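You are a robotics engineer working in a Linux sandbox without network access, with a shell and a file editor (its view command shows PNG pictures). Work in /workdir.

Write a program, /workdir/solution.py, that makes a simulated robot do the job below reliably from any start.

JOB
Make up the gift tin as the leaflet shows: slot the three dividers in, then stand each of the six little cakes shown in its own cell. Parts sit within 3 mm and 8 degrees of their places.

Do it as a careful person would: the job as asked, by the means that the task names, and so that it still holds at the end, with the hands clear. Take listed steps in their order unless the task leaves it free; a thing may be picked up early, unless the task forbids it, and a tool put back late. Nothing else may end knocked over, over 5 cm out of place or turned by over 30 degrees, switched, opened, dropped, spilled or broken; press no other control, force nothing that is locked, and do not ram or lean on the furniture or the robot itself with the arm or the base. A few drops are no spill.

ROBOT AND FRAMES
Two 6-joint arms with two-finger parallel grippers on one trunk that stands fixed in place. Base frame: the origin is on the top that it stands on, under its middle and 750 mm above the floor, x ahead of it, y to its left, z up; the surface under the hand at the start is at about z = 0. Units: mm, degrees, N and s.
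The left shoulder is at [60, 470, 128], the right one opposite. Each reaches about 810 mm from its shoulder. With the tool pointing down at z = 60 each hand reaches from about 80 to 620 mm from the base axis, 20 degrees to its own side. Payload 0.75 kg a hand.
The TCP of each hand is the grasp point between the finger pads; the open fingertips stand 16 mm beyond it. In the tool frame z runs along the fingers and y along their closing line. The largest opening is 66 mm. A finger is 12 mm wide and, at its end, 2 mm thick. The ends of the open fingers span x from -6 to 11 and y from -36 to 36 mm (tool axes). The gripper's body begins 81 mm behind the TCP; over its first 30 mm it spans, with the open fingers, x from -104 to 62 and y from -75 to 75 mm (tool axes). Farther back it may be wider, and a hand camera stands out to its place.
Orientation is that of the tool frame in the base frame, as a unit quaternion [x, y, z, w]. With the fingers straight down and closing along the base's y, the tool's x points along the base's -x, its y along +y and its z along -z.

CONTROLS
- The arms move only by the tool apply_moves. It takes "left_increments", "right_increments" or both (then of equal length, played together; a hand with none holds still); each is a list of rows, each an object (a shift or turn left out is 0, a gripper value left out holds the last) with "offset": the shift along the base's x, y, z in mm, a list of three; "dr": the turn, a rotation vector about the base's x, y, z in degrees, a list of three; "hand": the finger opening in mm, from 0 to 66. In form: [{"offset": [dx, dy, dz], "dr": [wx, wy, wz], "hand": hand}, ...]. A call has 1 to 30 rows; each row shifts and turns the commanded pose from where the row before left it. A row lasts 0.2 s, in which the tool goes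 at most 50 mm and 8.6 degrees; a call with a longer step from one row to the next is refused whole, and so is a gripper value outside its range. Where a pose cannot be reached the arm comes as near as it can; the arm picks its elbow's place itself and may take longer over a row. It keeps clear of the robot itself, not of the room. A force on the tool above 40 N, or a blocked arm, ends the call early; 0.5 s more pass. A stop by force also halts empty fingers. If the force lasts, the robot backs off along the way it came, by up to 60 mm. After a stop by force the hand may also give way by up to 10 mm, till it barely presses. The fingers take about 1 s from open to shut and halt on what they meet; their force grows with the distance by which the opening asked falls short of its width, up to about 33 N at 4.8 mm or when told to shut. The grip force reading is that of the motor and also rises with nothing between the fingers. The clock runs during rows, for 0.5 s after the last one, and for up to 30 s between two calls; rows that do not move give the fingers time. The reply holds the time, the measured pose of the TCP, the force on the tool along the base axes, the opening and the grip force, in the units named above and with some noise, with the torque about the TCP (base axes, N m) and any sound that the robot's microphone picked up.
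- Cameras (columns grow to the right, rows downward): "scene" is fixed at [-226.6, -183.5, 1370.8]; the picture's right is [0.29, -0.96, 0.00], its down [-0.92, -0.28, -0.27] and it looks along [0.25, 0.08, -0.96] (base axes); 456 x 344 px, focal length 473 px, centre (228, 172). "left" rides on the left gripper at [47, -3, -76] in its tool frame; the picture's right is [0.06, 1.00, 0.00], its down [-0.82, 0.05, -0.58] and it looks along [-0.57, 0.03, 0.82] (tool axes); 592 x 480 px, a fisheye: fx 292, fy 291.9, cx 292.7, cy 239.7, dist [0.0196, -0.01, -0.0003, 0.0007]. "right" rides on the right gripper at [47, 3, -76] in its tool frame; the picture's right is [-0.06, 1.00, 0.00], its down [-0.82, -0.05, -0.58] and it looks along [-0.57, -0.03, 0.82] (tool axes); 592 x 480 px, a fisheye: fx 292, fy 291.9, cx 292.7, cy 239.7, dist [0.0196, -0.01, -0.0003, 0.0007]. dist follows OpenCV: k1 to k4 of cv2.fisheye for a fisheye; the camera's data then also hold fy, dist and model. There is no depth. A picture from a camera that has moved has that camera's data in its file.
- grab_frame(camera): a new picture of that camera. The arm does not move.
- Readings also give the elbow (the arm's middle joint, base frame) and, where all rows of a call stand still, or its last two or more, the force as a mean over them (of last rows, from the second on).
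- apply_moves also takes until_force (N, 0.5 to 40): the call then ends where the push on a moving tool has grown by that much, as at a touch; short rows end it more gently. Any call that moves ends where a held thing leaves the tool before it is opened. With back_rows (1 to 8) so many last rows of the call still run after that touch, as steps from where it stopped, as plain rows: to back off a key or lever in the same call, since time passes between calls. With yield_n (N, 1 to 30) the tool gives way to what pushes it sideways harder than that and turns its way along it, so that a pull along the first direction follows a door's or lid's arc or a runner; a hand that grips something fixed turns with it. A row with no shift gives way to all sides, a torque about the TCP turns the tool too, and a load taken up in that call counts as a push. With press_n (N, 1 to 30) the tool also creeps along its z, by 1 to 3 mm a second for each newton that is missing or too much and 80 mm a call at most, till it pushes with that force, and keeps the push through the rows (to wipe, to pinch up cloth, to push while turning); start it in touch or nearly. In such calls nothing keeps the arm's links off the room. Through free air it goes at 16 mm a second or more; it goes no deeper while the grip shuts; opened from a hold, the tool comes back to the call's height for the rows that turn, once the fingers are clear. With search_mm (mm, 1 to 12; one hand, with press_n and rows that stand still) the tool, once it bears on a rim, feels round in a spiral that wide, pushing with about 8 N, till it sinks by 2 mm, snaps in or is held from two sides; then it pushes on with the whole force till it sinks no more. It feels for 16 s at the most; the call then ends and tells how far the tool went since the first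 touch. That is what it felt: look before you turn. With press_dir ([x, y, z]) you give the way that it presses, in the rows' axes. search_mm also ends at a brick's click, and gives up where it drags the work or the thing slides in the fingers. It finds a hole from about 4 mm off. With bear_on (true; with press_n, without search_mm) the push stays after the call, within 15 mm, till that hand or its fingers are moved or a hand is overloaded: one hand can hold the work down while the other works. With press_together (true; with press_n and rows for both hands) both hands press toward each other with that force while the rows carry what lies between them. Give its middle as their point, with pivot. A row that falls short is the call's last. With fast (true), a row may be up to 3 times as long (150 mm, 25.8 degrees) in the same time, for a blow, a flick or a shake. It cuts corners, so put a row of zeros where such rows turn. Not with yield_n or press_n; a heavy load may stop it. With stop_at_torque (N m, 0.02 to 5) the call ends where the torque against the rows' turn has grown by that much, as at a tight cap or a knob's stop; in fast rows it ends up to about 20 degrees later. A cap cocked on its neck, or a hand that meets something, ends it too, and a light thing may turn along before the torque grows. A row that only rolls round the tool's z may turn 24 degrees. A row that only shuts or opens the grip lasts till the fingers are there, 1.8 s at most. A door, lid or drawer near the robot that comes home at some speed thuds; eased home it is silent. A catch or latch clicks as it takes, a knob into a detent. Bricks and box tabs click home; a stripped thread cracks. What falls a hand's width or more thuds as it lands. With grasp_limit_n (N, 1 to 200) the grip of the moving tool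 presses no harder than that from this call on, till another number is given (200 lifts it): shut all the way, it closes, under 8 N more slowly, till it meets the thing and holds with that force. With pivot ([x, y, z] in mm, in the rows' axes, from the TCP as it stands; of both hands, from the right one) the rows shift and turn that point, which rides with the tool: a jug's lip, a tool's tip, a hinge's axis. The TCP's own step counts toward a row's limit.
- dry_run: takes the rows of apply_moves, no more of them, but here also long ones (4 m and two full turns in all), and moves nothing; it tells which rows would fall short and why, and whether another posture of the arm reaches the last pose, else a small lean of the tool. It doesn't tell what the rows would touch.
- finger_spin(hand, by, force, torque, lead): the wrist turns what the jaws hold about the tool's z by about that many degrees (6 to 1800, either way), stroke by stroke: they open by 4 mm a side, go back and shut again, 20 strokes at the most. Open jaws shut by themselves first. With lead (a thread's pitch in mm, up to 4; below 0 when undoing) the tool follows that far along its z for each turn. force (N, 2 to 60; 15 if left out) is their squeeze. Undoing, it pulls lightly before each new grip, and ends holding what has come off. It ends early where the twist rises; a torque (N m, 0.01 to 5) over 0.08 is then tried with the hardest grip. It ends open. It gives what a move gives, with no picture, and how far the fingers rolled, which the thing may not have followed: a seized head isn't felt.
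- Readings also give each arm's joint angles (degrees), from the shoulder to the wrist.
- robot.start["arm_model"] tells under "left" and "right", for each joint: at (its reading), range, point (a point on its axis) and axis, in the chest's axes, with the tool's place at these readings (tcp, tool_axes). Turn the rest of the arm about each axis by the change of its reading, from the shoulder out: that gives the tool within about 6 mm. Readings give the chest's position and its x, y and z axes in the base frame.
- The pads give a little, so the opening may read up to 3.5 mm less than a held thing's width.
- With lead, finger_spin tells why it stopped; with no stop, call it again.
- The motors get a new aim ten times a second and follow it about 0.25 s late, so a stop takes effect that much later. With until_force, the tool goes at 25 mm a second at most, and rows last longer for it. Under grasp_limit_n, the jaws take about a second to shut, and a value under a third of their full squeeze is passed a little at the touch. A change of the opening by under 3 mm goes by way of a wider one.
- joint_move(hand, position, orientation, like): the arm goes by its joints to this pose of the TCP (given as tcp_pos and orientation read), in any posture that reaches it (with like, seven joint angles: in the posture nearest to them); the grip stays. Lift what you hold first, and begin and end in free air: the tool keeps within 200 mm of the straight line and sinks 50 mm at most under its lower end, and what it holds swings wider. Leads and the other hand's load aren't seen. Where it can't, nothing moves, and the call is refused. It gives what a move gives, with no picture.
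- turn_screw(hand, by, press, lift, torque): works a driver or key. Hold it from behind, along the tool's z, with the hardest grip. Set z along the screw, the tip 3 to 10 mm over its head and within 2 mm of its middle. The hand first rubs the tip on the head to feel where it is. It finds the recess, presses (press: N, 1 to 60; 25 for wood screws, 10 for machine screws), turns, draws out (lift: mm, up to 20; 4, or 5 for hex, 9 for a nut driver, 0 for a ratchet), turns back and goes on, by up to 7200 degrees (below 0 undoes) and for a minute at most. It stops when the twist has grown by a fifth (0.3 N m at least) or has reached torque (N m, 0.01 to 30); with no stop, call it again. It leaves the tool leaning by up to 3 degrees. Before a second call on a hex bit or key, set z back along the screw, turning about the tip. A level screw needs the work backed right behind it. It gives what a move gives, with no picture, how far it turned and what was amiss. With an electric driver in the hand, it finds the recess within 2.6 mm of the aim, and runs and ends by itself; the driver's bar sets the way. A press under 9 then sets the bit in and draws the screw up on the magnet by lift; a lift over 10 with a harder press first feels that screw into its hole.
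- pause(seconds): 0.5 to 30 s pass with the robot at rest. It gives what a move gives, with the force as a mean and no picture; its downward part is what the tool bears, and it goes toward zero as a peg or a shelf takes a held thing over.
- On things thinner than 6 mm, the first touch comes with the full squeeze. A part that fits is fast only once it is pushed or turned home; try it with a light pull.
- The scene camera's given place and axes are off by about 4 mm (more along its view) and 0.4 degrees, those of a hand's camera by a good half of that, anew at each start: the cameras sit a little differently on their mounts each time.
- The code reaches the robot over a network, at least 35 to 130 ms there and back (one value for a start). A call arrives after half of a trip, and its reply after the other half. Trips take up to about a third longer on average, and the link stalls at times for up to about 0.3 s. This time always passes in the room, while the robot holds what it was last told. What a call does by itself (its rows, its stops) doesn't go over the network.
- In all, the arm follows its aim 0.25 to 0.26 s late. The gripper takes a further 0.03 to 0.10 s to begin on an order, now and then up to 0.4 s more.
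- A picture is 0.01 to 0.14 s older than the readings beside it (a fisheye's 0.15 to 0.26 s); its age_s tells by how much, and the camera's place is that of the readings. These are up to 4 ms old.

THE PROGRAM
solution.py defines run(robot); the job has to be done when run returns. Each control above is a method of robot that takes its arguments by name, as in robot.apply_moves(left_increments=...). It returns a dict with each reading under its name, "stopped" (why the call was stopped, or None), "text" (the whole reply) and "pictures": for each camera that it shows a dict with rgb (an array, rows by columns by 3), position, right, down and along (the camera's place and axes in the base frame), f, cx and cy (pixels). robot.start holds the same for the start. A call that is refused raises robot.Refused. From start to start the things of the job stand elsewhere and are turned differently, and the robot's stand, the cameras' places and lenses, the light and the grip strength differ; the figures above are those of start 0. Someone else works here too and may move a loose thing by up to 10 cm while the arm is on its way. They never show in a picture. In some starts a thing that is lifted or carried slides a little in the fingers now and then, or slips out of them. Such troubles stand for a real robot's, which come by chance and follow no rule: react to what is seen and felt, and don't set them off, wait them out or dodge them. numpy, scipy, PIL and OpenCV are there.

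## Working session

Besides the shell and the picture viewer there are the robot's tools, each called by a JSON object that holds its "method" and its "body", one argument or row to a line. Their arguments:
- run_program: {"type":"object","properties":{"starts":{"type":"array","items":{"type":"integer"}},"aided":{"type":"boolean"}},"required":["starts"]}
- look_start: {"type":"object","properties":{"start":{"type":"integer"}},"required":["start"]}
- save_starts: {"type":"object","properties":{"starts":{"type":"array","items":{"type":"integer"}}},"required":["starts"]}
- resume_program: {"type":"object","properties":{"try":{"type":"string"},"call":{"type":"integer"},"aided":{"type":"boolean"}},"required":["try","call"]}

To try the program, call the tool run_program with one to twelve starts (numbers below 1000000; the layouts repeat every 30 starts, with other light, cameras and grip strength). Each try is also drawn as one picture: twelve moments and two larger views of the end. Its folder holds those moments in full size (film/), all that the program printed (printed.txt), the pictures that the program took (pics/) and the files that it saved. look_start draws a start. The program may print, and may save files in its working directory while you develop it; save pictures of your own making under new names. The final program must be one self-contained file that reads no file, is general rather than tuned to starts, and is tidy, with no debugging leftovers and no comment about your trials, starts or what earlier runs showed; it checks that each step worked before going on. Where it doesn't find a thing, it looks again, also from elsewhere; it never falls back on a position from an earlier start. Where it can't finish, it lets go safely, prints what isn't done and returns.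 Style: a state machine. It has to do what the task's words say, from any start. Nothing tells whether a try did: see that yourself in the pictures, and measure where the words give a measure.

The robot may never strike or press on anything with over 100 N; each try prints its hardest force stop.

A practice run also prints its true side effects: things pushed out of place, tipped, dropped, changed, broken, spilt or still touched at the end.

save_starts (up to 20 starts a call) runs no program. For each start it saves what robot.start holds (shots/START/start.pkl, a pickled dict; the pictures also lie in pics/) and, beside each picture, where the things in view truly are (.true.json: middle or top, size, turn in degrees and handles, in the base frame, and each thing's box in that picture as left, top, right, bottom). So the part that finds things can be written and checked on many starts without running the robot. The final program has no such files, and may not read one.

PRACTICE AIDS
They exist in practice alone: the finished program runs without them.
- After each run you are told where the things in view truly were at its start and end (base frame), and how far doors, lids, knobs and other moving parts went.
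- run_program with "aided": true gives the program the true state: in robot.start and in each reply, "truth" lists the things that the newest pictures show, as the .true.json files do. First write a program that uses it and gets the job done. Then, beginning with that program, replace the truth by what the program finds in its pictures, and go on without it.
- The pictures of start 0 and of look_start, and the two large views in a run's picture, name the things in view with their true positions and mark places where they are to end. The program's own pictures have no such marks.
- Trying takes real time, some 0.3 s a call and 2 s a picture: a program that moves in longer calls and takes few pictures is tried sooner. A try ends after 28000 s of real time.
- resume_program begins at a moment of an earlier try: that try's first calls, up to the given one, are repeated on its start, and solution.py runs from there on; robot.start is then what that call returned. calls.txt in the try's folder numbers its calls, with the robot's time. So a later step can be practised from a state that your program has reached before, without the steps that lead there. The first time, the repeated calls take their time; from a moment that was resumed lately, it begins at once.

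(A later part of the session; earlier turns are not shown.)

```bash
cd /workdir && cat src/40_things.py src/45_parts.py
```

```text
# ---------------------------------------------------------------- the things

BOARD_HALF, BOARD_TOP = (130.0, 320.0), 8.0
TIN_RIM_HALF, TIN_FOOT_HALF, TIN_INNER_HALF = (62.1, 91.6), (60.8, 90.3), (58.9, 88.4)
TIN_FLOOR, TIN_RIM = 13.0, 36.0  # heights over the table
CELL = 59.0


def rectangle(half, height, test, spacing, facing=1, **options):
    a, b = half
    lines = [((side * a, 4 - b, height), (side * a, b - 4, height), facing * side * X) for side in (-1, 1)]
    lines += [((4 - a, side * b, height), (a - 4, side * b, height), facing * side * Y) for side in (-1, 1)]
    return straight_edges(lines, test, spacing, **options)


def faces(edge, eye):
    """How squarely the eye sees the wall at each point of a level edge; below 0 it is behind it."""
    sight = eye - edge.points
    return (sight * edge.outward).sum(1) / np.maximum(sight[:, 2], 1)


BOARD_EDGES = (rectangle(np.subtract(BOARD_HALF, 0.5), BOARD_TOP, board_top_edge, 8),
               rectangle(np.add(BOARD_HALF, 0.4), 0, board_foot_edge, 8))
TIN_EDGES = (rectangle(TIN_RIM_HALF, TIN_RIM - 0.15, tin_outer_edge, 3, gap=2),
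             rectangle(TIN_FOOT_HALF, BOARD_TOP, tin_outer_edge, 3),
             rectangle(TIN_INNER_HALF, TIN_RIM, tin_inner_edge, 3, -1, gap=2),
             rectangle(TIN_INNER_HALF, TIN_FLOOR, tin_inner_edge, 3, -1))


def board_outline(eye):
    top, foot = BOARD_EDGES
    return [top.where(faces(top, eye) < 0), foot.where(faces(foot, eye) > 0)]


def tin_outline(eye):
    """A wall seen at a grazing angle mirrors what lies beside it, and then only its rim shows."""
    def off_guides(edge):
        x, y = np.abs(edge.points[:, :2].T)
        return (x > 8) & (np.abs(y - CELL / 2) > 8)

    rim, foot, lip, floor = TIN_EDGES
    edges = [foot.where(faces(foot, eye) > 0.3), rim.where(faces(rim, eye) < 0.12),
             lip.where((faces(lip, eye) < 0.25) & off_guides(lip)),
             floor.where((faces(floor, eye) > 0.25) & off_guides(floor))]
    return edges if angle_between(eye - Z * TIN_RIM, Z) < 72 else edges[:1]


def ring(radius, height, count=24):
    angles = np.linspace(0, 2 * np.pi, count, endpoint=False)
    return np.c_[radius * np.cos(angles), radius * np.sin(angles), np.full(count, height)]


def stand_outline(eye):
    """The two upright sides of the round foot of the camera's stand."""
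    aside = np.degrees(np.arccos(min(STAND_RADIUS / math.hypot(*eye[:2]), 1)))
    sides = [turn(Z * (heading(eye) + angle))[:, 0] for angle in (-aside, aside)]
    return [straight_edges([(side * STAND_RADIUS + Z * 8, side * STAND_RADIUS + Z * 36, side) for side in sides], stand_edge, 2)]


STAND_RADIUS = 50.0
STAND = [Solid(Pose(), (radius, radius, height), True) for radius, height in ((STAND_RADIUS, 40), (32, 103))]
STAND.append(Solid(Pose(), (36, 36, 58)))
STAND.append(Solid(Pose((-105, 0, 390), turn(Y * -20)), (22, 22, 320), True))
ARM_BASE = [Solid(Pose(X * -50), (165, 115, 90)), Solid(Pose(), (62, 62, 190), True)]
# The table, a shelf above it, and walls that may stand right beside the arms' bases.
ROOM = ([Solid(Pose(Z * z), (1500, 1500, 100)) for z in (-100, 660)]
        + [Solid(Pose(Y * y), (1500, 100, 1500)) for y in (-690, 690)])
BOARD = Solid(Pose(), (*BOARD_HALF, BOARD_TOP))
TIN_BASE = Solid(Pose(), (*TIN_FOOT_HALF, TIN_FLOOR - 1))
TIN_WALLS = ([Solid(Pose(X * x), (1.8, TIN_RIM_HALF[1], TIN_RIM)) for x in (-60.7, 60.7)]
             + [Solid(Pose(Y * y), (TIN_RIM_HALF[0], 1.8, TIN_RIM)) for y in (-90.2, 90.2)]
             + [Solid(Pose((x, y, 0)), (3, 5, TIN_RIM)) for x in (-56, 56) for y in (-CELL / 2, CELL / 2)]
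             + [Solid(Pose(Y * y), (5, 3, TIN_RIM)) for y in (-85.5, 85.5)])

# Places in the tin, in the leaflet's order: the long divider, the short ones, the far row, the near row.
LONG_SLOT = Pose(Z * 25, turn(Z * 90))
SHORT_SLOTS = [Pose((0, y, 25)) for y in (-CELL / 2, CELL / 2)]
CELLS = [Pose((x, y, 28)) for x in (CELL / 2, -CELL / 2) for y in (CELL, 0, -CELL)]

SHEET = Pose(Z * 6.3, turn(Y * -60))  # the leaflet's face, from the middle of its foot: x up the sheet, y to the left
SHEET_HALF = 210.0
SHEET_EDGES = straight_edges([(Y * -SHEET_HALF, Y * SHEET_HALF, -X)]
                             + [(side * SHEET_HALF, side * SHEET_HALF + X * 120, side) for side in (-Y, Y)], paper_edge, 4)
PANEL, PANEL_SCALE = SHEET @ Pose((64.2, -126, 0)), 0.75  # its picture of the tin from above
LEAFLET = [Solid(SHEET @ Pose((145, 0, -50.5)), (155, 225, 50)), Solid(Pose(X * 290), (100, 1500, 1000))]


# ---------------------------------------------------------------- the parts

# The fingers come with one of the gapes beyond the part's width, shut with a force in N, and let go by a gape again.
# They are sure to have the part if they stay farther apart than felt. A part is set anew unless its misfit is
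# under good_fit, or in the final check under fair_fit.
Handling = namedtuple("Handling", "gapes force felt release good_fit fair_fit")


class Part:
    """A loose thing with its pose, None while unknown, and its place in the tin, None if it stays out."""

    def __init__(self, name, body, points, width):
        self.name, self.body, self.points, self.width = name, body, points, width
        self.pose = self.place = None
        self.placed = self.was_placed = False
        self.spins = (0, 180)  # turns about its z after which it looks the same

    @property
    def solid(self):
        return self.body.carried_by(self.pose)


class Divider(Part):
    """Its x runs along it and its z up."""

    handling = Handling(gapes=(26, 14), force=200, felt=0.5, release=12, good_fit=2.6, fair_fit=5)

    def __init__(self, name, length, place):
        body = Solid(Pose(), np.array([length / 2, 1.1, 13]))
        super().__init__(name, body, body.skin(14), 2)
        self.length, self.place = length, place

    def outline(self, eye):
        edges = []
        for one, two in itertools.combinations([X, Y, Z, -X, -Y, -Z], 2):
            middle, along = (one + two) * self.body.half, np.cross(one, two) * (self.body.half - 0.8)
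            if one @ two == 0 and ((eye - middle) @ one) * ((eye - middle) @ two) < 0:
                line = middle - along, middle + along, one + two
                edges.append(straight_edges([line], gold_edge, 3 if along[0] else 1.2, gap=2))
        return edges

    def guesses(self, view):
        gold = cv2.morphologyEx((is_card(view.smooth) * view.usable > 0.5).astype(np.uint8), cv2.MORPH_CLOSE, disc(5))
        for contour in cv2.findContours(gold, cv2.RETR_EXTERNAL, cv2.CHAIN_APPROX_NONE)[0]:
            flat = view.at_height(contour[:, 0], 27)[:, :2].astype(np.float32)
            middle, sides, yaw = cv2.minAreaRect(flat)
            whole = view.shows(contour + ring(3, 0, 8)[:, :2]).all()
            if whole and abs(max(sides) - self.length) < 22 and min(sides) < 40:
                yield Pose((*middle, BOARD_TOP + 13), turn(Z * (yaw + 90 * (sides[0] < sides[1]))))

    def fit(self, views, start, screens, prior, reaches):
        match = match_edges([view.sighting(self.outline, start.moved, screens) for view in views], prior, reaches)
        trace('  divider', match.x, match.found, match.sought)
        return match.share / 0.45, start.moved(match.x)

    def find(self, views, start, screens, supports):
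        return self.fit(views, start, screens, spread(6, 6, 1.5, 1, 1, 4), (16, 10, 6, 4, 3))

    def track(self, views, start, screens, supports):
        return self.fit(views, start, screens, spread(2, 3, 0.4, 0.3, 0.3, 1.5), (14, 8, 4, 3))

    def track_held(self, views, start, screens, rise):
        return self.fit(views, start, screens, spread(3, 0.4, 2.5 * rise, 0.5, 3, 0.6), (14, 8, 4, 3))

    def misfit(self, goal):
        """The farthest that an end is from its place."""
        ends = goal.to_local(self.pose.to_world(np.outer((-0.5, 0.5), X * self.length)))
        return np.linalg.norm((np.abs(ends) - X * self.length / 2) * (1, 1, 0.75), axis=1).max()

    def grips(self):
        """Tool poses in the divider's frame, each with its awkwardness."""
        return [(abs(along) / 40 + abs(lean) / 15, pointing_down((along, 0, 3), yaw, lean) @ Pose(-TIP))
                for along in (0, -22, 22, -32, 32, -55, 55) for yaw in (0, 180) for lean in (0, -10, 10, -20, 20)
                if abs(along) < self.length / 3]


def lathe(profile):
    return np.vstack([ring(radius, height - CAKE_MIDDLE) for radius, height in profile])


def cap(radius, centre, lowest):
    return [(radius * math.cos(angle), centre + radius * math.sin(angle)) for angle in np.radians(range(lowest, 91, 13))]


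def zigzag():
    """The piping on a fondant, in pixels of half a millimetre."""
    along = np.linspace(-10.3, 10.3, 300)
    curve = np.c_[-8.5 * np.sin(along * np.pi / 4.55), along]
    spots = lattice(np.arange(-9, 9.1, 0.5), np.arange(-10.5, 10.6, 0.5))
    return np.exp(-np.square(spots[:, :, None] - curve).sum(-1).min(-1) / 1.5).astype(np.float32)


CAKE_MIDDLE = 16.0  # a cake's origin, over its bottom
CUP = lathe([(13.5, 0), (17, 11.5)])
BALL = lathe(cap(16, 19.2, -27))
DOME = lathe([(15.7, 11.5)] + cap(15.75, 16.3, -1))
MACARON = lathe([(16.3, 11.5), (16.3, 27), (14.5, 30), (11, 31.5)])
FONDANT = np.vstack([lathe([(8, 11.5), (8, 28.5), (6, 30.7)])[::2] + (x, y, 0) for x in (-6, 6) for y in (-6, 6)])
ZIGZAG = zigzag()

# Colours are (log red/green, log blue/green): as printed on the leaflet, and as iced, with its leeway.
Flavour = namedtuple("Flavour", "shape printed colour leeway brightness")
FLAVOURS = {
    "pink fondant": Flavour(FONDANT, (0.26, 0.1), (0.29, 0.12), (0.2, 0.16), (55, 400)),
    "lemon fondant": Flavour(FONDANT, (0.05, -0.69), (0.07, -1.15), (0.2, 0.52), (45, 400)),
    "chocolate truffle": Flavour(BALL, (0.21, -0.1), (0.36, -0.22), (0.125, 0.16), (20, 125)),
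    "coconut ball": Flavour(BALL, (-0.06, -0.08), (-0.07, -0.03), (0.08, 0.06), (80, 400)),
    "green macaron": Flavour(MACARON, (-0.32, -0.66), (-0.32, -0.62), (0.17, 0.3), (45, 400)),
    "purple macaron": Flavour(MACARON, (0.2, 0.45), (0.23, 0.56), (0.2, 0.26), (45, 400)),
    "raspberry dome": Flavour(DOME, (0.86, 0.07), (1.15, 0.05), (0.62, 0.55), (35, 400)),
    "apricot dome": Flavour(DOME, (0.42, -0.7), (0.46, -0.9), (0.24, 0.46), (45, 400)),
}


class Crop:
    """The part of a view around a place, resampled in mm on a plane that faces the camera."""

    GRID = lattice(*2 * [np.linspace(-30, 30, 51)], [0])[:, :, 0]
    DIRECTIONS = ring(1, 0)[:, :2]
    REACHES = (DIRECTIONS @ GRID[..., :2].reshape(-1, 2).T).astype(np.float32)

    def __init__(self, view, place, screens):
        self.frame = facing(place, view.camera.p - place)
        self.distance = math.dist(view.camera.p, place)
        grid = self.frame.to_world(self.GRID)
        self.rgb = cv2.GaussianBlur(view.sample(view.project(grid)), (0, 0), 0.6)
        self.open = view.sees(grid, screens)
        self.cluttered = hidden(screens, view.camera.p, 2 * grid - view.camera.p)

    def silhouette(self, points, softness):
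        """How much of each spot the convex hull of the points covers."""
        local = self.frame.to_local(points)
        flat = local[:, :2] / (1 - local[:, 2:] / self.distance)
        beyond = (self.REACHES - (flat @ self.DIRECTIONS.T).max(0)[:, None].astype(np.float32)).max(0)
        return ramp(beyond, softness, -softness).reshape(self.open.shape)


class Cake(Part):
    """Its z runs from the paper cup to the top; a fondant's piped strokes run along its x."""

    handling = Handling(gapes=(18, 10, 5), force=4, felt=18, release=5, good_fit=1.9, fair_fit=2.3)
    LEANS = (0, -15, 15, -30, 25, 35, -45, -55)
    HELD_AT = TIP - Z * 4.5

    def __init__(self, name):
        self.flavour = FLAVOURS[name]
        shape = self.flavour.shape
        self.square = shape is FONDANT
        self.glossy = self.square or shape is DOME
        super().__init__(name, Solid(Pose(), (17, 17, 16), True), np.vstack([CUP, shape]), 30 if self.square else 34)
        if not self.square:
            self.spins = range(0, 360, 15)

    def coloured(self, rgb):
        r, b, v = chroma(rgb)
        (red, blue), (red_leeway, blue_leeway), (dimmest, brightest) = self.flavour[2:]
        off = np.hypot((r - red) / red_leeway, (b - blue) / blue_leeway)
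        return ramp(off, 1.25, 0.85) * ramp(v, 0.8 * dimmest, dimmest) * ramp(v, 1.15 * brightest, brightest)

    def guesses(self, view):
        icing = cv2.morphologyEx((self.coloured(view.smooth) * view.usable > 0.5).astype(np.uint8), cv2.MORPH_OPEN, disc(3))
        _, _, stats, centres = cv2.connectedComponentsWithStats(cv2.morphologyEx(icing, cv2.MORPH_CLOSE, disc(7)))
        for pixels, place in zip(stats[1:, cv2.CC_STAT_AREA], view.at_height(centres[1:], 25)):
            if 100 < pixels * (math.dist(place, view.camera.p) / view.focal[0]) ** 2 < 1400:
                yield Pose(place)

    def evidence(self, crop):
        """Where the crop shows this cake's icing and where icing or a paper cup, and how much that counts."""
        icing = ndimage.grey_opening(self.coloured(crop.rgb), 3)
        whole = ndimage.grey_opening(np.maximum(icing, is_cup(crop.rgb)), 2)
        decoration = disc(3 if self.flavour.shape is BALL else 7)
        icing, whole = (cv2.morphologyEx(layer, cv2.MORPH_CLOSE, decoration) for layer in (icing, whole))
        weight = crop.open * np.clip(whole + is_board(crop.rgb) + is_wood(crop.rgb) + crop.cluttered, 0.3, 1)
        return (icing, whole), (weight, weight * (1 - crop.cluttered * ramp(whole - icing, 0, 0.2)))

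    def draw(self, crop, pose, softness):
        """The evidence that the cake would give in this pose."""
        icing, cup = (crop.silhouette(pose.to_world(points), softness) for points in (self.flavour.shape, CUP))
        from_above = crop.frame.R[:, 2] @ pose.R[:, 2] > 0
        return np.array([icing if from_above else icing * (1 - cup), np.minimum(icing + cup, 1)])

    def fit(self, crops, start, supports, free=False):
        """Shift a pose, and if free also turn it, till the cake looks as the crops show it and rests on something."""
        seen, weights = np.swapaxes([self.evidence(crop) for crop in crops], 0, 1)
        steps = np.eye(6)[[True, True, True, free, free, self.square]]
        feet = self.points if free or start.tilt > 1 else -CAKE_MIDDLE * Z[None]

        def misses(x, softness):
            pose = start.moved(x @ steps)
            miss = (np.array([self.draw(crop, pose, softness) for crop in crops]) - seen) * weights
            miss[:, 1] *= np.where(miss[:, 1] > 0, 1.2, 0.8)  # other things are dark too
            return np.r_[miss.ravel(), x / 12, 5 * clearance(supports, pose.to_world(feet)) if supports else x / 2]

        x = np.zeros(len(steps))
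        for softness in (5, 4, 4, 3, 3, 2, 2, 1.5, 1.5):
            miss = misses(x, softness)
            slopes = np.array([misses(x + step, softness) - miss for step in np.eye(len(x)) / 10]) * 10
            x -= np.linalg.solve(slopes @ slopes.T, slopes @ miss)
        pose = start.moved(x @ steps)
        drawn = np.array([self.draw(crop, pose, 1.5) * crop.open for crop in crops])
        iced = (drawn * seen)[:, 0].sum() / (drawn[:, 0].sum() + 10)
        return (1 - np.square(misses(x, 1.5)).sum() / (drawn.sum() + 1)) * min(2 * iced, 1) / 0.7, pose

    def icing_edge(self, inside, outside):
        """Glossy icing loses its colour at the rim, but still stands out against the cup."""
        darker = brighter(outside, inside)
        return np.maximum(self.coloured(inside) * np.maximum(1 - self.coloured(outside), darker),
                          darker * is_cup(outside) * self.glossy)

    def outline(self, eye):
        points = self.flavour.shape
        local = facing(eye, -eye).to_local(points)
        hull = points[cv2.convexHull(np.float32(local[:, :2] / local[:, 2:]), returnPoints=False)[:, 0]]
        return [straight_edges(zip(hull, np.roll(hull, 1, 0), hull), self.icing_edge, 1)]

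    def fit_outline(self, views, start, screens, rise, reaches):
        """Fit the rim of the icing. The cake may be off in height by about rise, and squeezed out of shape."""
        def place(x):
            return start.shifted(x[:3]).spun(x[3])

        def squeezed(x):
            return place(x) @ Pose(R=np.diag(1 + np.r_[x[4:], 0] / 100))

        prior = spread(2, 2, rise, 3, 5, 5) if self.square else spread(2, 2, rise, 0.01, 3, 3)
        match = match_edges([view.sighting(self.outline, squeezed, screens) for view in views], prior, reaches)
        trace('  outline', match.x, match.found, match.sought)
        return match.share / 0.3, place(match.x)

    def sharpened(self, views, pose, expected, screens):
        """Improve an upright pose by the rim of the icing, which is also sought where the cake was expected."""
        if pose.tilt > 1:
            return pose
        pose = self.turned_to_piping(views, pose) if self.square else pose
        starts = pose, Pose((*expected.p[:2], pose.p[2]), pose.R)
        return max((1.4, pose), *(self.fit_outline(views, start, screens, 0.2, (7, 4, 3)) for start in starts), key=first)[1]

    def find(self, views, start, screens, supports):
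        crops = [Crop(view, start.p, screens) for view in views]
        quality, pose = max((self.fit(crops, Pose(start.p).spun(yaw), supports) for yaw in (0, 45)[:1 + self.square]), key=first)
        benefit = 0.043 + 0.05 * np.mean([crop.cluttered for crop in crops]) ** 2
        fits = [(quality + benefit, self.sharpened(views, pose, start, screens))]
        if quality + benefit < 1.4:
            lying = [Pose(start.p, turn(Z * yaw) @ turn(Y * 95)) for yaw in range(0, 360, 90)]
            fits += [self.fit(crops, guess, supports, free=True) for guess in [pose] + lying]
        trace('  cake', self.name, len(views), *(f'{0.7 * q:.3f}/{p.tilt:.0f}' for q, p in fits))
        quality, pose = max(fits, key=first)
        return quality, facing(pose.p, pose.R[:, 2]) if pose.tilt > 60 else pose

    def track(self, views, start, screens, supports):
        quality, pose = self.fit([Crop(view, start.p, screens) for view in views], start, supports)
        sight = start.p - views[0].camera.p
        if angle_between(sight, -Z) > 56:  # a low view tells little of the distance
            across = unit(np.cross(sight, Z))
            return quality / 0.8, start.shifted(across * (across @ (pose.p - start.p)))
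        return quality, self.sharpened(views, Pose(pose.p, start.R), start, screens)

    def track_held(self, views, start, screens, rise):
        return self.fit_outline(views, start, screens, rise, (16, 8, 4, 3))

    def turned_to_piping(self, views, pose):
        top = lattice(*2 * [np.arange(-15, 15.1, 0.5)], [14.5])[:, :, 0]

        def likeness(yaw):
            faces = (view.sample(view.project(pose.spun(yaw).to_world(top)))[..., 1] for view in views)
            return sum(np.abs(cv2.matchTemplate(face, ZIGZAG, cv2.TM_CCOEFF_NORMED)).max() ** 2 for face in faces)

        rough = max(range(-90, 90, 6), key=likeness)
        return pose.spun(max(range(rough - 4, rough + 5), key=likeness))

    def misfit(self, goal):
        """The distance from its place, or the like for a turn: 8 degrees count as 3 mm."""
        off = goal.inverse() @ self.pose
        twist = wrap(heading(off.R[:, 0]), 180) * self.square
        return max(np.linalg.norm(off.p), math.hypot(twist, off.tilt) * 3 / 8)

    def grips(self):
        """Tool poses in the cake's frame, each with its awkwardness.

        The fingers close on opposite sides, or on top and bottom. A soft fondant is best held by its paper cup.
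        """
        tipped = self.pose.tilt > 5
        ahead = heading(self.pose.R[:, 2 if tipped else 0])
        for yaw, lean in itertools.product(range(0, 360, 15), self.LEANS):
            grip = self.pose.inverse() @ pointing_down(self.pose.p, ahead + yaw, lean) @ Pose(-self.HELD_AT)
            x, y, endwise = np.abs(grip.R[:, 1])
            skew = np.degrees(np.arccos(min(max(endwise, max(x, y) if self.square else math.hypot(x, y)), 1)))
            heights = ((0, -3.5), (20, 2)) if self.square and endwise < 0.5 else ((0, 0),)
            if skew < (20 if self.square else 35):
                for cost, height in heights:
                    yield cost + abs(lean) / 25 + skew / 5 + endwise, grip.shifted(Z * height)
```

```bash
cd /workdir && cat src/50_scene.py src/60_moves.py
```

```text
# ---------------------------------------------------------------- the scene

class Scene:
    """What is known of where things are. The board, as first seen, fixes the frame."""

    def __init__(self, robot):
        readings = dict(robot.start)
        self.robot = robot
        self.arms = [Arm(robot, side, readings) for side in ("left", "right")]
        self.board = self.tin = self.leaflet = None
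        self.tin_doubt = spread(4, 4, 3)
        self.stand = Pose()
        self.dividers = [Divider("long divider", 176, LONG_SLOT)] + [Divider("short divider", 117, slot) for slot in SHORT_SLOTS]
        self.cakes = [Cake(name) for name in FLAVOURS]
        self.clips = {}

    def other(self, arm):
        return self.arms[arm is self.arms[0]]

    def arms_by_nearness(self, place):
        return sorted(self.arms, key=lambda arm: math.dist(arm.linkage.shoulder, place))

    def furniture(self):
        """The stand, the arms' bases, and the leaflet or, till it is found, all the room that it may take."""
        leaflets = [self.leaflet] if self.leaflet else [self.board @ Pose((BOARD_HALF[0], y, 0)) for y in (-400, 0, 400)]
        groups = [(STAND, self.stand)] + [(LEAFLET, pose) for pose in leaflets]
        groups += [(ARM_BASE, Pose(arm.linkage.shoulder * (1, 1, 0))) for arm in self.arms]
        return [solid.carried_by(pose) for solids, pose in groups for solid in solids]

    def parts(self, but=None):
        return [part for part in self.dividers + self.cakes if part.pose and part is not but]

    def screens(self, but=None):
        """All that stands on the table or the board."""
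        tin = [solid.carried_by(self.tin) for solid in [TIN_BASE] + TIN_WALLS]
        return self.furniture() + tin + [part.solid for part in self.parts(but)]

    def solids(self, but=None):
        return [*ROOM, BOARD.carried_by(self.board), *self.clips.values()] + self.screens(but)

    def overview(self):
        return View(self.robot.grab_frame(camera="scene")["pictures"]["scene"])

    def find_board(self, view):
        _, board = view.find_pattern([(is_board(view.smooth) - is_wood(view.smooth), (0, 0), BOARD_HALF)],
                                     (270, 0, BOARD_TOP), 300, range(-45, 46, 3), 8)
        match = match_edges([view.sighting(board_outline, board.slid)], spread(15, 15, 3), (12, 6, 3))
        if match.share > 0.3:
            self.board = board.slid(match.x)
        return match.share > 0.3

    def find_tin(self, view):
        """Empty or filled, the tin is a gap in the blue of the board with a green rim."""
        blue, green = is_board(view.smooth), is_tin(view.smooth) * ramp(chroma(view.smooth)[0], -0.12, -0.2)
        patches = [(evidence, (0, 0), np.add(TIN_RIM_HALF, wider))
                   for evidence, wider in ((-2.5 * green, -10), (3 * green - blue, 2), (blue, 16))]
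        score, tin = view.find_pattern(patches, self.board.p + Z * 22, 130, range(-90, 90, 3), 3)
        trace('TIN', float(score), tin)
        if score > 0.4:
            self.move_tin(tin)
            self.tin_doubt = spread(4, 4, 3)
        return score > 0.4

    def find_stand(self, views):
        match = match_edges([view.sighting(stand_outline, lambda x: Pose((*x, 0))) for view in views], spread(8, 8), (20, 10, 5, 3))
        self.stand = Pose((*match.x, 0))
        trace('stand', match.x, match.found, match.sought)

    def find_leaflet(self, views):
        paper = is_paper(views[-1].smooth) - is_wood(views[-1].smooth) - is_board(views[-1].smooth)
        score, foot = views[-1].find_pattern([(paper, (12, 0), (8, SHEET_HALF)), (-paper, (-8, 0), (8, SHEET_HALF))],
                                             self.board.to_world(X * 170), 220, range(-20, 21, 2))
        match = match_edges([view.sighting(lambda eye: [SHEET_EDGES], lambda x: foot.slid(x) @ SHEET) for view in views],
                            spread(10, 20, 3), (30, 20, 10, 5, 3))
        trace('leaflet', score, foot, match.x, match.found, match.sought)
        if score > 1.2 and match.share > 0.6:
            self.leaflet = foot.slid(match.x)

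    def read_panel(self, view):
        """The cakes that the leaflet shows in the six cells, or None if they can't be told."""
        shown = []
        for cell in CELLS:
            spots = (np.vstack([ring(radius, 0) for radius in (5, 8, 11)]) + cell.p * (1, 1, 0)) * PANEL_SCALE
            pixels = view.project((self.leaflet @ PANEL).to_world(spots))
            colours = view.sample(pixels)
            colour = chroma(np.median(colours[colours.sum(1) >= np.median(colours.sum(1))], 0))[:2]
            off, cake = min(((math.dist(colour, cake.flavour.printed), cake) for cake in self.cakes), key=first)
            trace('  panel', cake.name, off)
            if off > 0.22 or cake in shown or not view.shows(pixels).all():
                return None
            shown.append(cake)
        return shown

    def look(self, *arms):
        """Take a picture with each hand, and learn from them where the hands and the tin truly are."""
        views = [arm.photograph() for arm in arms]
        tools = [arm.pose for arm in arms]
        blocks = [np.arange(6) + 3 + 6 * k for k in range(len(arms))]
        for arm in self.arms:
            if arm.held:
                arm.held.pose = arm.load
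        screens = self.furniture() + [part.solid for part in self.parts()]

        def sightings(arm, view, tool, block):
            def seen(x):
                return (tool.nudged(x[block]) @ arm.mount).inverse()

            arm.mask_gripper(view)
            view.screens = self.other(arm).solids()
            return [Sighting(view, board_outline, lambda x: seen(x) @ self.board, screens),
                    Sighting(view, tin_outline, lambda x: seen(x) @ self.tin.slid(x), screens)]

        prior = linalg.block_diag(self.tin_doubt, *(arm.calibration.doubt(arm.joints) for arm in arms))
        unsure = np.sqrt(np.diag(prior).max())
        match = match_edges(sum(map(sightings, arms, views, tools, blocks), []), prior,
                            (45, 30, 15, 6, 3) if unsure > 3.5 else (16, 8, 4, 3))
        trace('look', ''.join(a.side[0] for a in arms), match.x, match.found, match.sought)
        if match.found[1::2].sum() < 0.2 * match.sought[1::2].sum() - 10:
            raise TinMoved("the tin is not where it was")
        self.move_tin(self.tin.slid(match.x))
        self.tin_doubt = np.linalg.inv(match.information + match.stiffness)[:3, :3] + spread(0.2, 0.2, 0.08)
        for arm, view, tool, block in zip(arms, views, tools, blocks):
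            information, pull = match.about(block)
            true = tool.nudged(match.x[block])
            arm.calibration.learn(arm.joints, information, pull + information @ (true.step_from(arm.reading) - match.x[block]))
            view.camera = true @ arm.mount
        return views

    def move_tin(self, pose):
        for part in self.parts():
            if part.placed:
                part.pose = pose @ self.tin.inverse() @ part.pose
        self.tin = pose

    def locate(self, part, views):
        """Find a part in the views, where it was or else anywhere. It is lost if it should be seen and isn't."""
        screens = self.screens(part)

        def showing(pose):
            return [view for view in views if math.dist(view.camera.p, pose.p) < 420
                    and view.sees(pose.to_world(part.points), screens).mean() > 0.6]

        def fitted(pose):
            quality, pose = part.find(showing(pose), pose, screens, self.solids(part))
            apart = all(np.median(other.solid.distance(pose.to_world(part.points))) > 3 for other in self.parts(part))
            return quality * apart, pose

        if part.pose and not showing(part.pose):
            return
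        fits = [fitted(part.pose) if part.pose else (0, None)]
        taken = [other.pose for other in self.parts(part)]
        guesses = itertools.chain(*map(part.guesses, views), [self.tin @ part.place] if part.was_placed else [])
        for guess in guesses if fits[0][0] < 1.15 else []:
            if all(math.dist(guess.p, pose.p) > 15 for pose in taken) and math.dist(guess.p, self.board.p) < 500 and showing(guess):
                fits.append(fitted(guess))
                taken.append(guess)
        quality, pose = max(fits, key=first)
        if part.pose or pose: trace(' locate', part.name, part.pose, '->', pose, float(quality))
        part.pose = pose if quality > 1 else None

    def locate_loose(self, views, but=None):
        for part in self.dividers + self.cakes:
            if not part.placed and part is not but:
                self.locate(part, views)

    def misfit(self, part):
        return part.misfit(self.tin @ part.place)

    def track(self, part, views):
        """Follow a part through a small move; tells whether it was found."""
        quality, pose = part.track(views, part.pose, self.screens(part), self.solids(part))
        trace(' track', part.name, pose, pose.step_from(part.pose), quality)
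        if quality > 1:
            part.pose = pose
        return quality > 1

    def measure_hold(self, arm, *watchers, standing_at=None):
        """See how the held part sits in the fingers now; tells whether it was seen there."""
        part, views = arm.held, self.look(arm, *watchers)
        start = Pose((*arm.load.p[:2], standing_at or arm.load.p[2]), arm.load.R)
        trace('STANDS' if standing_at else 'HELD', part.name, arm.opening)
        quality, pose = part.track_held(views, start, self.screens(part), 0.3 if standing_at else 1.2)
        trace(' track', part.name, pose, pose.step_from(arm.load), quality)
        if quality > 1:
            arm.grip = pose.inverse() @ arm.pose
        part.pose = arm.load
        return quality > 1


# ---------------------------------------------------------------- planning moves

# grip is the tool's pose in the part's frame. The part goes from source to goal, which is in the tin's frame if in_tin.
Plan = namedtuple("Plan", "arm grip opening source goal in_tin")

HOVER = 32.0  # how far back along the fingers the hand stops before and after a grip


def hovering(tool, distance=HOVER):
    return tool @ Pose(-Z * distance)


def shortest_way(costs):
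    """The legs from stop 0 to stop 1; a leg that costs nothing is closed."""
    before = dijkstra(costs, indices=0, return_predecessors=True)[1]
    way = [1]
    while before[way[0]] >= 0:
        way.insert(0, before[way[0]])
    return list(zip(way, way[1:]))


class Planner:
    """Chooses routes, viewpoints and grips that keep the arms clear of the scene."""

    def __init__(self, scene):
        self.scene = scene
        self.failed_grips = []  # tool poses

    @staticmethod
    def room(arm, q, opening, solids):
        """The least gap around the hand, less an allowance for its less well known parts.

        The robot itself also keeps its fingers off the stand, going by its readings and as if they were wide open.
        """
        tool, tips = arm.pose_at(q), finger_skin(opening)
        if arm.held:
            tips = np.vstack([tips, arm.grip.to_local(arm.held.points)])
        return min(clearance(solids, tool.to_world(tips)), clearance(solids, tool.to_world(HAND_SKIN)) - 4,
                   clearance(solids, arm.forearm(q).to_world(FOREARM_SKIN)) - 15,
                   clearance(STAND, arm.linkage.tool(q).to_world(finger_skin(OPEN))) - 10)

    def obstacles(self, arm):
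        return self.scene.solids(arm.held) + self.scene.other(arm).solids()

    def route(self, arm, goal):
        """Postures that lead to a tool pose, with more room the farther they are from its ends; None if there are none."""
        solids, here = self.obstacles(arm), arm.pose
        start, end = arm.joints, arm.solve(goal)
        ends = [(pose.p, self.room(arm, q, arm.opening, solids)) for pose, q in ((here, start), (goal, end))]

        def raised(pose, height, inward):
            shift = Z * max(height - pose.p[2], 0) + unit(arm.linkage.shoulder - pose.p) * (inward, inward, 0)
            return np.clip(arm.solve(pose.shifted(shift)), *arm.linkage.limits.T)

        def free(q, wanted):
            needed = min(wanted, *(room + 0.2 * math.dist(place, arm.pose_at(q).p) for place, room in ends))
            return self.room(arm, q, arm.opening, solids) > needed - 2

        @functools.cache
        def leg(a, b, wanted):
            path = list(np.linspace(stops[a], stops[b], int(rows[a, b]) + 2)[1:])
            return path if all(free(q, wanted) for q in path) else None

        halfway = here.nudged(goal.step_from(here) / 2)
        stops = [start, end, arm.solve(arm.home)] + [np.r_[q[0], -6, 95, 0, 80, q[5]] for q in (start, end)]
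        stops += itertools.starmap(raised, itertools.product((here, halfway, goal), (0, 90, 170), (0, 70, 140, -70)))
        places = [arm.linkage.tool(q).p for q in stops]
        rows = np.maximum(cdist(places, places) / 28, cdist(stops, stops, "chebyshev") / 7)
        for wanted in (20, 10):
            usable = [free(q, wanted) for q in stops]
            costs = (rows + 2) * np.outer(usable, usable)
            while legs := shortest_way(costs):
                blocked = next((pair for pair in legs if not leg(*pair, wanted)), None)
                if not blocked:
                    return sum((leg(*pair, wanted) for pair in legs), [])
                costs[blocked] = 0
        return None

    def travel(self, arm, goal):
        path = self.route(arm, goal)
        if path is None:
            raise Trouble(f"no free way for the {arm.side} arm")
        arm.follow(path)

    def park(self, arm):
        if np.linalg.norm(arm.home.step_from(arm.pose)) > 30:
            self.travel(arm, arm.home)

    def aim(self, arm, points, distance, dislike, but=None):
        """Bring a hand's camera to where it sees the points; dislike rates the direction from them to it."""
        middle = points.mean(0)
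        solids = self.obstacles(arm)
        screens = self.scene.screens(but) + self.scene.other(arm).solids()
        here, options = arm.joints, []
        for yaw, lean, off_axis, farther in itertools.product(range(0, 360, 15), (25, 10, -5, -20, -35, -50), (8, 22), (1, 1.3)):
            axes = pointing_down(middle, yaw, lean).R
            back = -axes @ turn(Y * -off_axis)[:, 2]
            tool = Pose(middle + back * distance * farther - axes @ arm.mount.p, axes)
            q = arm.linkage.joints(tool)
            if arm.linkage.margin(q) > 4:
                framed = arm.last_view.shows(arm.last_view.pixels((tool @ arm.mount).to_local(points)))
                options.append((dislike(back) + 10 * (1 - framed.mean()) + 2 * farther + np.abs(q - here).max() / 200, tool))

        @functools.cache
        def hindrance(tool):
            if self.room(arm, arm.solve(tool), arm.opening, solids) < 25:
                return math.inf
            return 10 * hidden(screens, (tool @ arm.mount).p, points).mean()

        for _ in range(6):
            cost, tool = cheapest(options, hindrance)
            path = tool and self.route(arm, tool)
            trace(' aim', arm.side, middle, float(cost), tool, bool(path))
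            if path:
                arm.follow(path)
                return True
            options = [option for option in options if tool and math.dist(option[1].p, tool.p) > 50]
        return False

    def strains(self, part):
        """A function that tells how cramped a hand is when it takes or leaves the part in a tool pose."""
        solids, known = self.scene.solids(part), {}

        def strain(arm, tool, gape):
            key = arm.side, gape, *np.round(tool.p / 2), *np.round(30 * tool.R.ravel())
            if key not in known:
                postures = [arm.solve(pose) for pose in (tool, hovering(tool), tool.shifted(Z * 40))]
                margin = min(map(arm.linkage.margin, postures))
                room = min(self.room(arm, q, part.width + gape, solids) for q in postures) if margin > 0 else 0
                roll = np.abs(postures[0][[3, 5]]).sum()
                failures = sum(np.linalg.norm(tool.step_from(failed)) < 18 for failed in self.failed_grips)
                known[key] = 8 / room + 2 * ramp(margin, 15, 0) + roll / 200 + 3 * failures if room > 0.5 else math.inf
            return known[key]

        return strain

    def choose(self, part, goals, in_tin):
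        """The easiest Plan that takes the part to one of goals(grip), which are (cost, pose) pairs."""
        strain, frame = self.strains(part), self.scene.tin if in_tin else Pose()
        gapes = [(0.7 * k, gape) for k, gape in enumerate(part.handling.gapes)]
        least, plan = math.inf, None
        for (cost, grip), arm in itertools.product(sorted(part.grips(), key=first), self.scene.arms):
            taking, gape = cheapest(gapes, lambda gape: strain(arm, part.pose @ grip, gape), least - cost)
            cost += taking
            if cost < least:
                putting, goal = cheapest(goals(grip), lambda goal: strain(arm, frame @ goal @ grip, part.handling.release),
                                         least - cost)
                if cost + putting < least:
                    least, plan = cost + putting, Plan(arm, grip, part.width + gape, part.pose, goal, in_tin)
        trace(' choose', part.name, float(least))
        return plan

    def into(self, part, place):
        return self.choose(part, lambda grip: [(0, place.spun(angle)) for angle in part.spins], in_tin=True)

    def free_spots(self, cake):
        """A few roomy spots on the board or the table, well off the board's edge, each with its cost."""
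        scene, spots = self.scene, []
        things = scene.screens(cake) + list(scene.clips.values())
        for x, y in itertools.product(range(-260, 101, 20), range(-300, 301, 20)):
            inside = min(BOARD_HALF[0] - abs(x), BOARD_HALF[1] - abs(y))
            spot = scene.board.to_world((x, y, BOARD_TOP * (inside > 0)))
            room = clearance(things, spot[None] + Z * CAKE_MIDDLE, 80)
            way, onward = math.dist(spot, cake.pose.p), math.dist(spot, scene.tin.p)
            beside_tin = TIN_BASE.carried_by(scene.tin).distance(spot) > 0
            if abs(inside) >= 30 and room > 38 and beside_tin and spot[0] > 30 and (way > 60 or cake.pose.tilt > 5):
                spots.append((100 / room + 0.5 * (inside < 0) + (way + 2 * onward) / 500, spot))
        chosen = []
        for cost, spot in sorted(spots, key=first):
            if all(math.dist(spot, other) > 70 for _, other in chosen):
                chosen.append((cost, spot))
        return chosen[:5]

    def aside(self, cake):
        """A plan that stands a cake on a free spot, or else lays it where a hand can come at it from its top."""
        strain = self.strains(cake)

        def righting(spot, yaw):
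            tools = [pointing_down(spot + Z * CAKE_MIDDLE, yaw + about, lean) for about, lean in ((180, -55), (0, 35))]
            return min(strain(arm, tool @ Pose(-cake.HELD_AT), 18) for arm in self.scene.arms for tool in tools)

        def held_level(grip):
            for lean in cake.LEANS:
                pose = Pose(R=pointing_down((0, 0, 0), 0, lean).R @ grip.R.T)
                yield pose.shifted(-Z * pose.to_world(cake.points)[:, 2].min())

        def standing(grip):
            return [(cost + pose.tilt / 6, place @ pose)
                    for pose in held_level(grip) if pose.tilt < 22 for cost, place in places]

        def lying(grip):
            return [(cost, place.spun(-heading(pose.R[:, 2])) @ pose)
                    for pose in held_level(grip) if abs(pose.tilt - cake.pose.tilt) < 8 for cost, place in beds]

        places = [(cost, Pose(spot).spun(yaw)) for cost, spot in self.free_spots(cake) for yaw in range(0, 360, 30)]
        beds = [(cost + 2 * righting(place.p, heading(place.R[:, 0])), place) for cost, place in places]
        return self.choose(cake, standing, in_tin=False) or self.choose(cake, lying, in_tin=False)
```

```bash
cd /workdir && cat src/dev_head.py src/dev_main.py dev/build.sh dev/joints.py dev/report.py; ls dev; ls | head -80
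```

```text
import pickle as _pickle, time as _time, traceback as _tb
np.set_printoptions(precision=2, suppress=True, linewidth=260)
_DEV = dict(calls=[], views={}, out=None, robot=None, truth={}, now={}, pics=0, snaps=[])
cv2.setNumThreads(1)
def _fmt(x):
    if isinstance(x, (float, np.floating)): return '%.2f' % x
    if isinstance(x, Pose): return '<%.1f %.1f %.1f y%.1f t%.1f>' % (*x.p, heading(x.R[:, 0]), x.tilt)
    if isinstance(x, np.ndarray): return '[' + ' '.join(('%.1f' if x.dtype.kind == 'f' else '%d') % v for v in x.ravel()) + ']'
    return str(x)
def trace(*a):
    n = _DEV['robot'].n if _DEV['robot'] else 0
    line = '[%d p%d] ' % (n, _DEV['pics']) + ' '.join(map(_fmt, a))
    if _DEV['out']: _DEV['out'].write(line + '\n'); _DEV['out'].flush()
_vinit = View.__init__
def _view_init(s, picture, gain=None):
    _vinit(s, picture, gain); s.index = picture.get('index')
    _keep(s)
def _keep(v):
    if v.index is not None: _DEV['views'][v.index] = (v.camera.p, v.camera.R, np.packbits(v.usable), v.gain)
View.__init__ = _view_init
_look = Scene.look
def _scene_look(s, *arms):
    views = _look(s, *arms)
    pr = lambda p: p and (p.p, p.R)
    for arm, v in zip(arms, views):
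        _keep(v)
        _DEV['snaps'].append((v.index, dict(board=pr(s.board), tin=pr(s.tin), leaflet=pr(s.leaflet), stand=pr(s.stand), tool=pr(v.camera @ arm.mount.inverse()), opening=arm.opening,
                                            held=arm.held and arm.held.name, grip=pr(arm.grip), parts=[(pr(p.pose), p.placed) for p in s.dividers + s.cakes],
                                            screens=[(pr(x.pose), x.half, x.round) for x in v.screens])))
    return views
Scene.look = _scene_look
class _Rec:
    def __init__(s, robot):
        s._r = robot; s.start = {k: v for k, v in robot.start.items() if k != 'truth'}; s.Refused = robot.Refused; s.n = 0
        _DEV['calls'].append(('start', {}, s._slim(robot.start)))
    def _slim(s, r):
        r = dict(r)
        if r.get('pictures'): r['pictures'] = {c: {k: v for k, v in p.items() if k != 'rgb'} for c, p in r['pictures'].items()}
        return r
    def __getattr__(s, name):
        if name.startswith('_'): raise AttributeError(name)
        def f(**k):
            s.n += 1
            try:
                r = getattr(s._r, name)(**k)
            except s.Refused as e:
                _DEV['calls'].append((name, k, str(e))); trace('REFUSED', e); raise
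            if name == 'grab_frame':
                _DEV['pics'] += 1; r['pictures'][k['camera']]['index'] = _DEV['pics']
            _DEV['calls'].append((name, k, s._slim(r)))
            extra = [l for l in r.get('text', '').split('\n') if not l.startswith(('left_', 'right_', 'time_s', 'chest', 'taken')) and 'joints allow' not in l and l.strip()]
            if extra: trace('TEXT', ' | '.join(extra)[:500])
            for t in r.get('truth') or []:
                if 'size' in t and name == 'grab_frame':
                    key = (t['name'], tuple(t['centre']), t['yaw'], t['tilt'])
                    if key not in _DEV['truth']:
                        _DEV['truth'][key] = 1; trace('   TRUE', t['name'], np.array(t['centre'], int), int(t['yaw']), t['tilt'])
            return {k: v for k, v in r.items() if k != 'truth'}
        return f
def _dev_run(robot, body, save=True):
    _DEV['out'] = _DEV['out'] or open('trace.txt', 'w'); rec = _DEV['robot'] = _Rec(robot)
    for t in robot.start.get('truth') or []:
        if 'size' in t: _DEV['truth'][(t['name'], tuple(t['centre']), t['yaw'], t['tilt'])] = 1
    trace({k: v for k, v in __import__('os').environ.items() if 'THREADS' in k})
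    t0, c0 = _time.time(), _time.process_time()
    try:
        body(rec)
    except Exception:
        trace(_tb.format_exc()); print(_tb.format_exc()[-900:])
    finally:
        trace('real', _time.time() - t0, 'cpu', _time.process_time() - c0, 'MB', __import__('resource').getrusage(0).ru_maxrss // 1024)
        views = _DEV['views']
        if save: _pickle.dump((_DEV['calls'], views), open('calls.pkl', 'wb')); _pickle.dump(dict(_DEV['snaps']), open('snaps.pkl', 'wb'))
_run = run
def run(robot): _dev_run(robot, _run)
cd /workdir; cat src/[1-9]*.py src/dev_head.py src/dev_main.py > solution.py; python -c "import solution"
"""per-call commanded joints (pulled, eased) vs reached"""
exec(open('/workdir/dev/lib.py').read())
def moves(r):
    calls,_=pickle.load(open(f'/workdir/runs/{r}/calls.pkl','rb'))
    class R: start=calls[0][2]
    sc=Scene(R())
    for i,(n,k,rep) in enumerate(calls):
        if n!='apply_moves' or not isinstance(rep,dict): continue
        a=sc.arms['right_increments' in k];rows=k[a.side+'_increments'];q0=a.joints;C=[]
        for row in [{}]+rows:
            a.command=a.command.nudged(np.r_[row.get('offset',[0,0,0]),row.get('dr',[0,0,0])]);C.append(a.linkage.joints(a.command))
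        a.readings.update(rep);q=a.joints
        if rep['stopped'] or 'out of reach' in rep['text']: a.restart();continue
        yield i,a,rows,q0,q,np.array(C)-a.linkage.droop(q),rep
if __name__=='__main__':
  for i,a,rows,q0,q,C,rep in moves(sys.argv[1]):
    if int(sys.argv[2])<=i<=int(sys.argv[3]):
        f=lambda v:' '.join('%5.2f'%x for x in v[:3])
        print(i,a.side[0],'%2d'%len(rows),'before',f(C[0]-q0),'| pull',f(C[-2]-q0),'| moved',f(q-q0),'| pull-q',f(C[-2]-q),'| ease-q',f(C[-1]-q),'|',_fmt(q[:3]),'dz %.1f'%(a.linkage.tool(q).p-a.linkage.tool(q0).p)[2])
"""Summary of runs: troubles and end errors from the traces' TRUE lines (aided runs)."""
import sys,glob,re,pickle,math,numpy as np
def truth_upto(calls):
    T={}
    for c in calls:
        if isinstance(c[2],dict):
            for t in c[2].get('truth') or []:
                if 'size' in t: T[t['name']]=t
    return T
names=['pink fondant cake','chocolate truffle','green macaron','lemon fondant cake','raspberry dome','coconut ball']
cells=[(x,y) for x in(29.5,-29.5) for y in(59,0,-59)]
for pat in sys.argv[1:]:
  for run in sorted(glob.glob('/workdir/runs/'+pat+'*'),key=lambda r:(r.split('_start')[0],int(r.split('start')[-1]))):
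    tr=open(run+'/trace.txt').read()
    out=run.split('/')[-1]+' picks %d'%tr.count('STATE PICK')+' '+tr.strip().split('\n')[-1]
    try:
        calls,_=pickle.load(open(run+'/calls.pkl','rb'));T=truth_upto(calls);T0=truth_upto(calls[:12])
        tin=T['gift tin'];a=math.radians(tin['yaw']+90);R=np.array([[math.cos(a),-math.sin(a)],[math.sin(a),math.cos(a)]])
        out+=' tin %+d %+d %+d°'%(*(np.subtract(tin['centre'],T0['gift tin']['centre'])[:2]),tin['yaw']+90)+' err '+' '.join('%.1f'%math.dist(T[n]['centre'][:2],tin['centre'][:2]+R@c)+('/t%d'%T[n]['tilt'] if T[n]['tilt'] else '') for n,c in zip(names,cells))
    except Exception as e: pass
    print(out)
    for l in tr.split('\n'):
        if 'TROUBLE' in l or 'Error' in l: print('    ',l[:150])
a.py
a2.py
a3.py
a4.py
an1.py
an2.py
an3.py
an4.py
base0.py
build.sh
calls.py
col.py
col2.py
cols.pkl
e.py
ed.py
f1.py
f2.py
grips.py
ikfit.py
joints.py
kin0.py
lagfit.py
lib.py
loc.pkl
m2.py
mont.py
old_cakes.py
oldviews.pkl
oldviews.py
report.py
show.py
slips.py
t1.py
t2.py
t_board.py
t_cake.py
t_cell.py
t_col.py
t_div.py
t_dry.py
t_edge.py
t_h.py
t_leaf.py
t_plan.py
t_roll.py
t_size.py
t_stand.py
t_tin.py
t_top.py
t_trk.py
t_z.py
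v0.py
z.py
z2.py
dev
pics
runs
shots
solution.py
src
start0
tab.py
tab.txt
```

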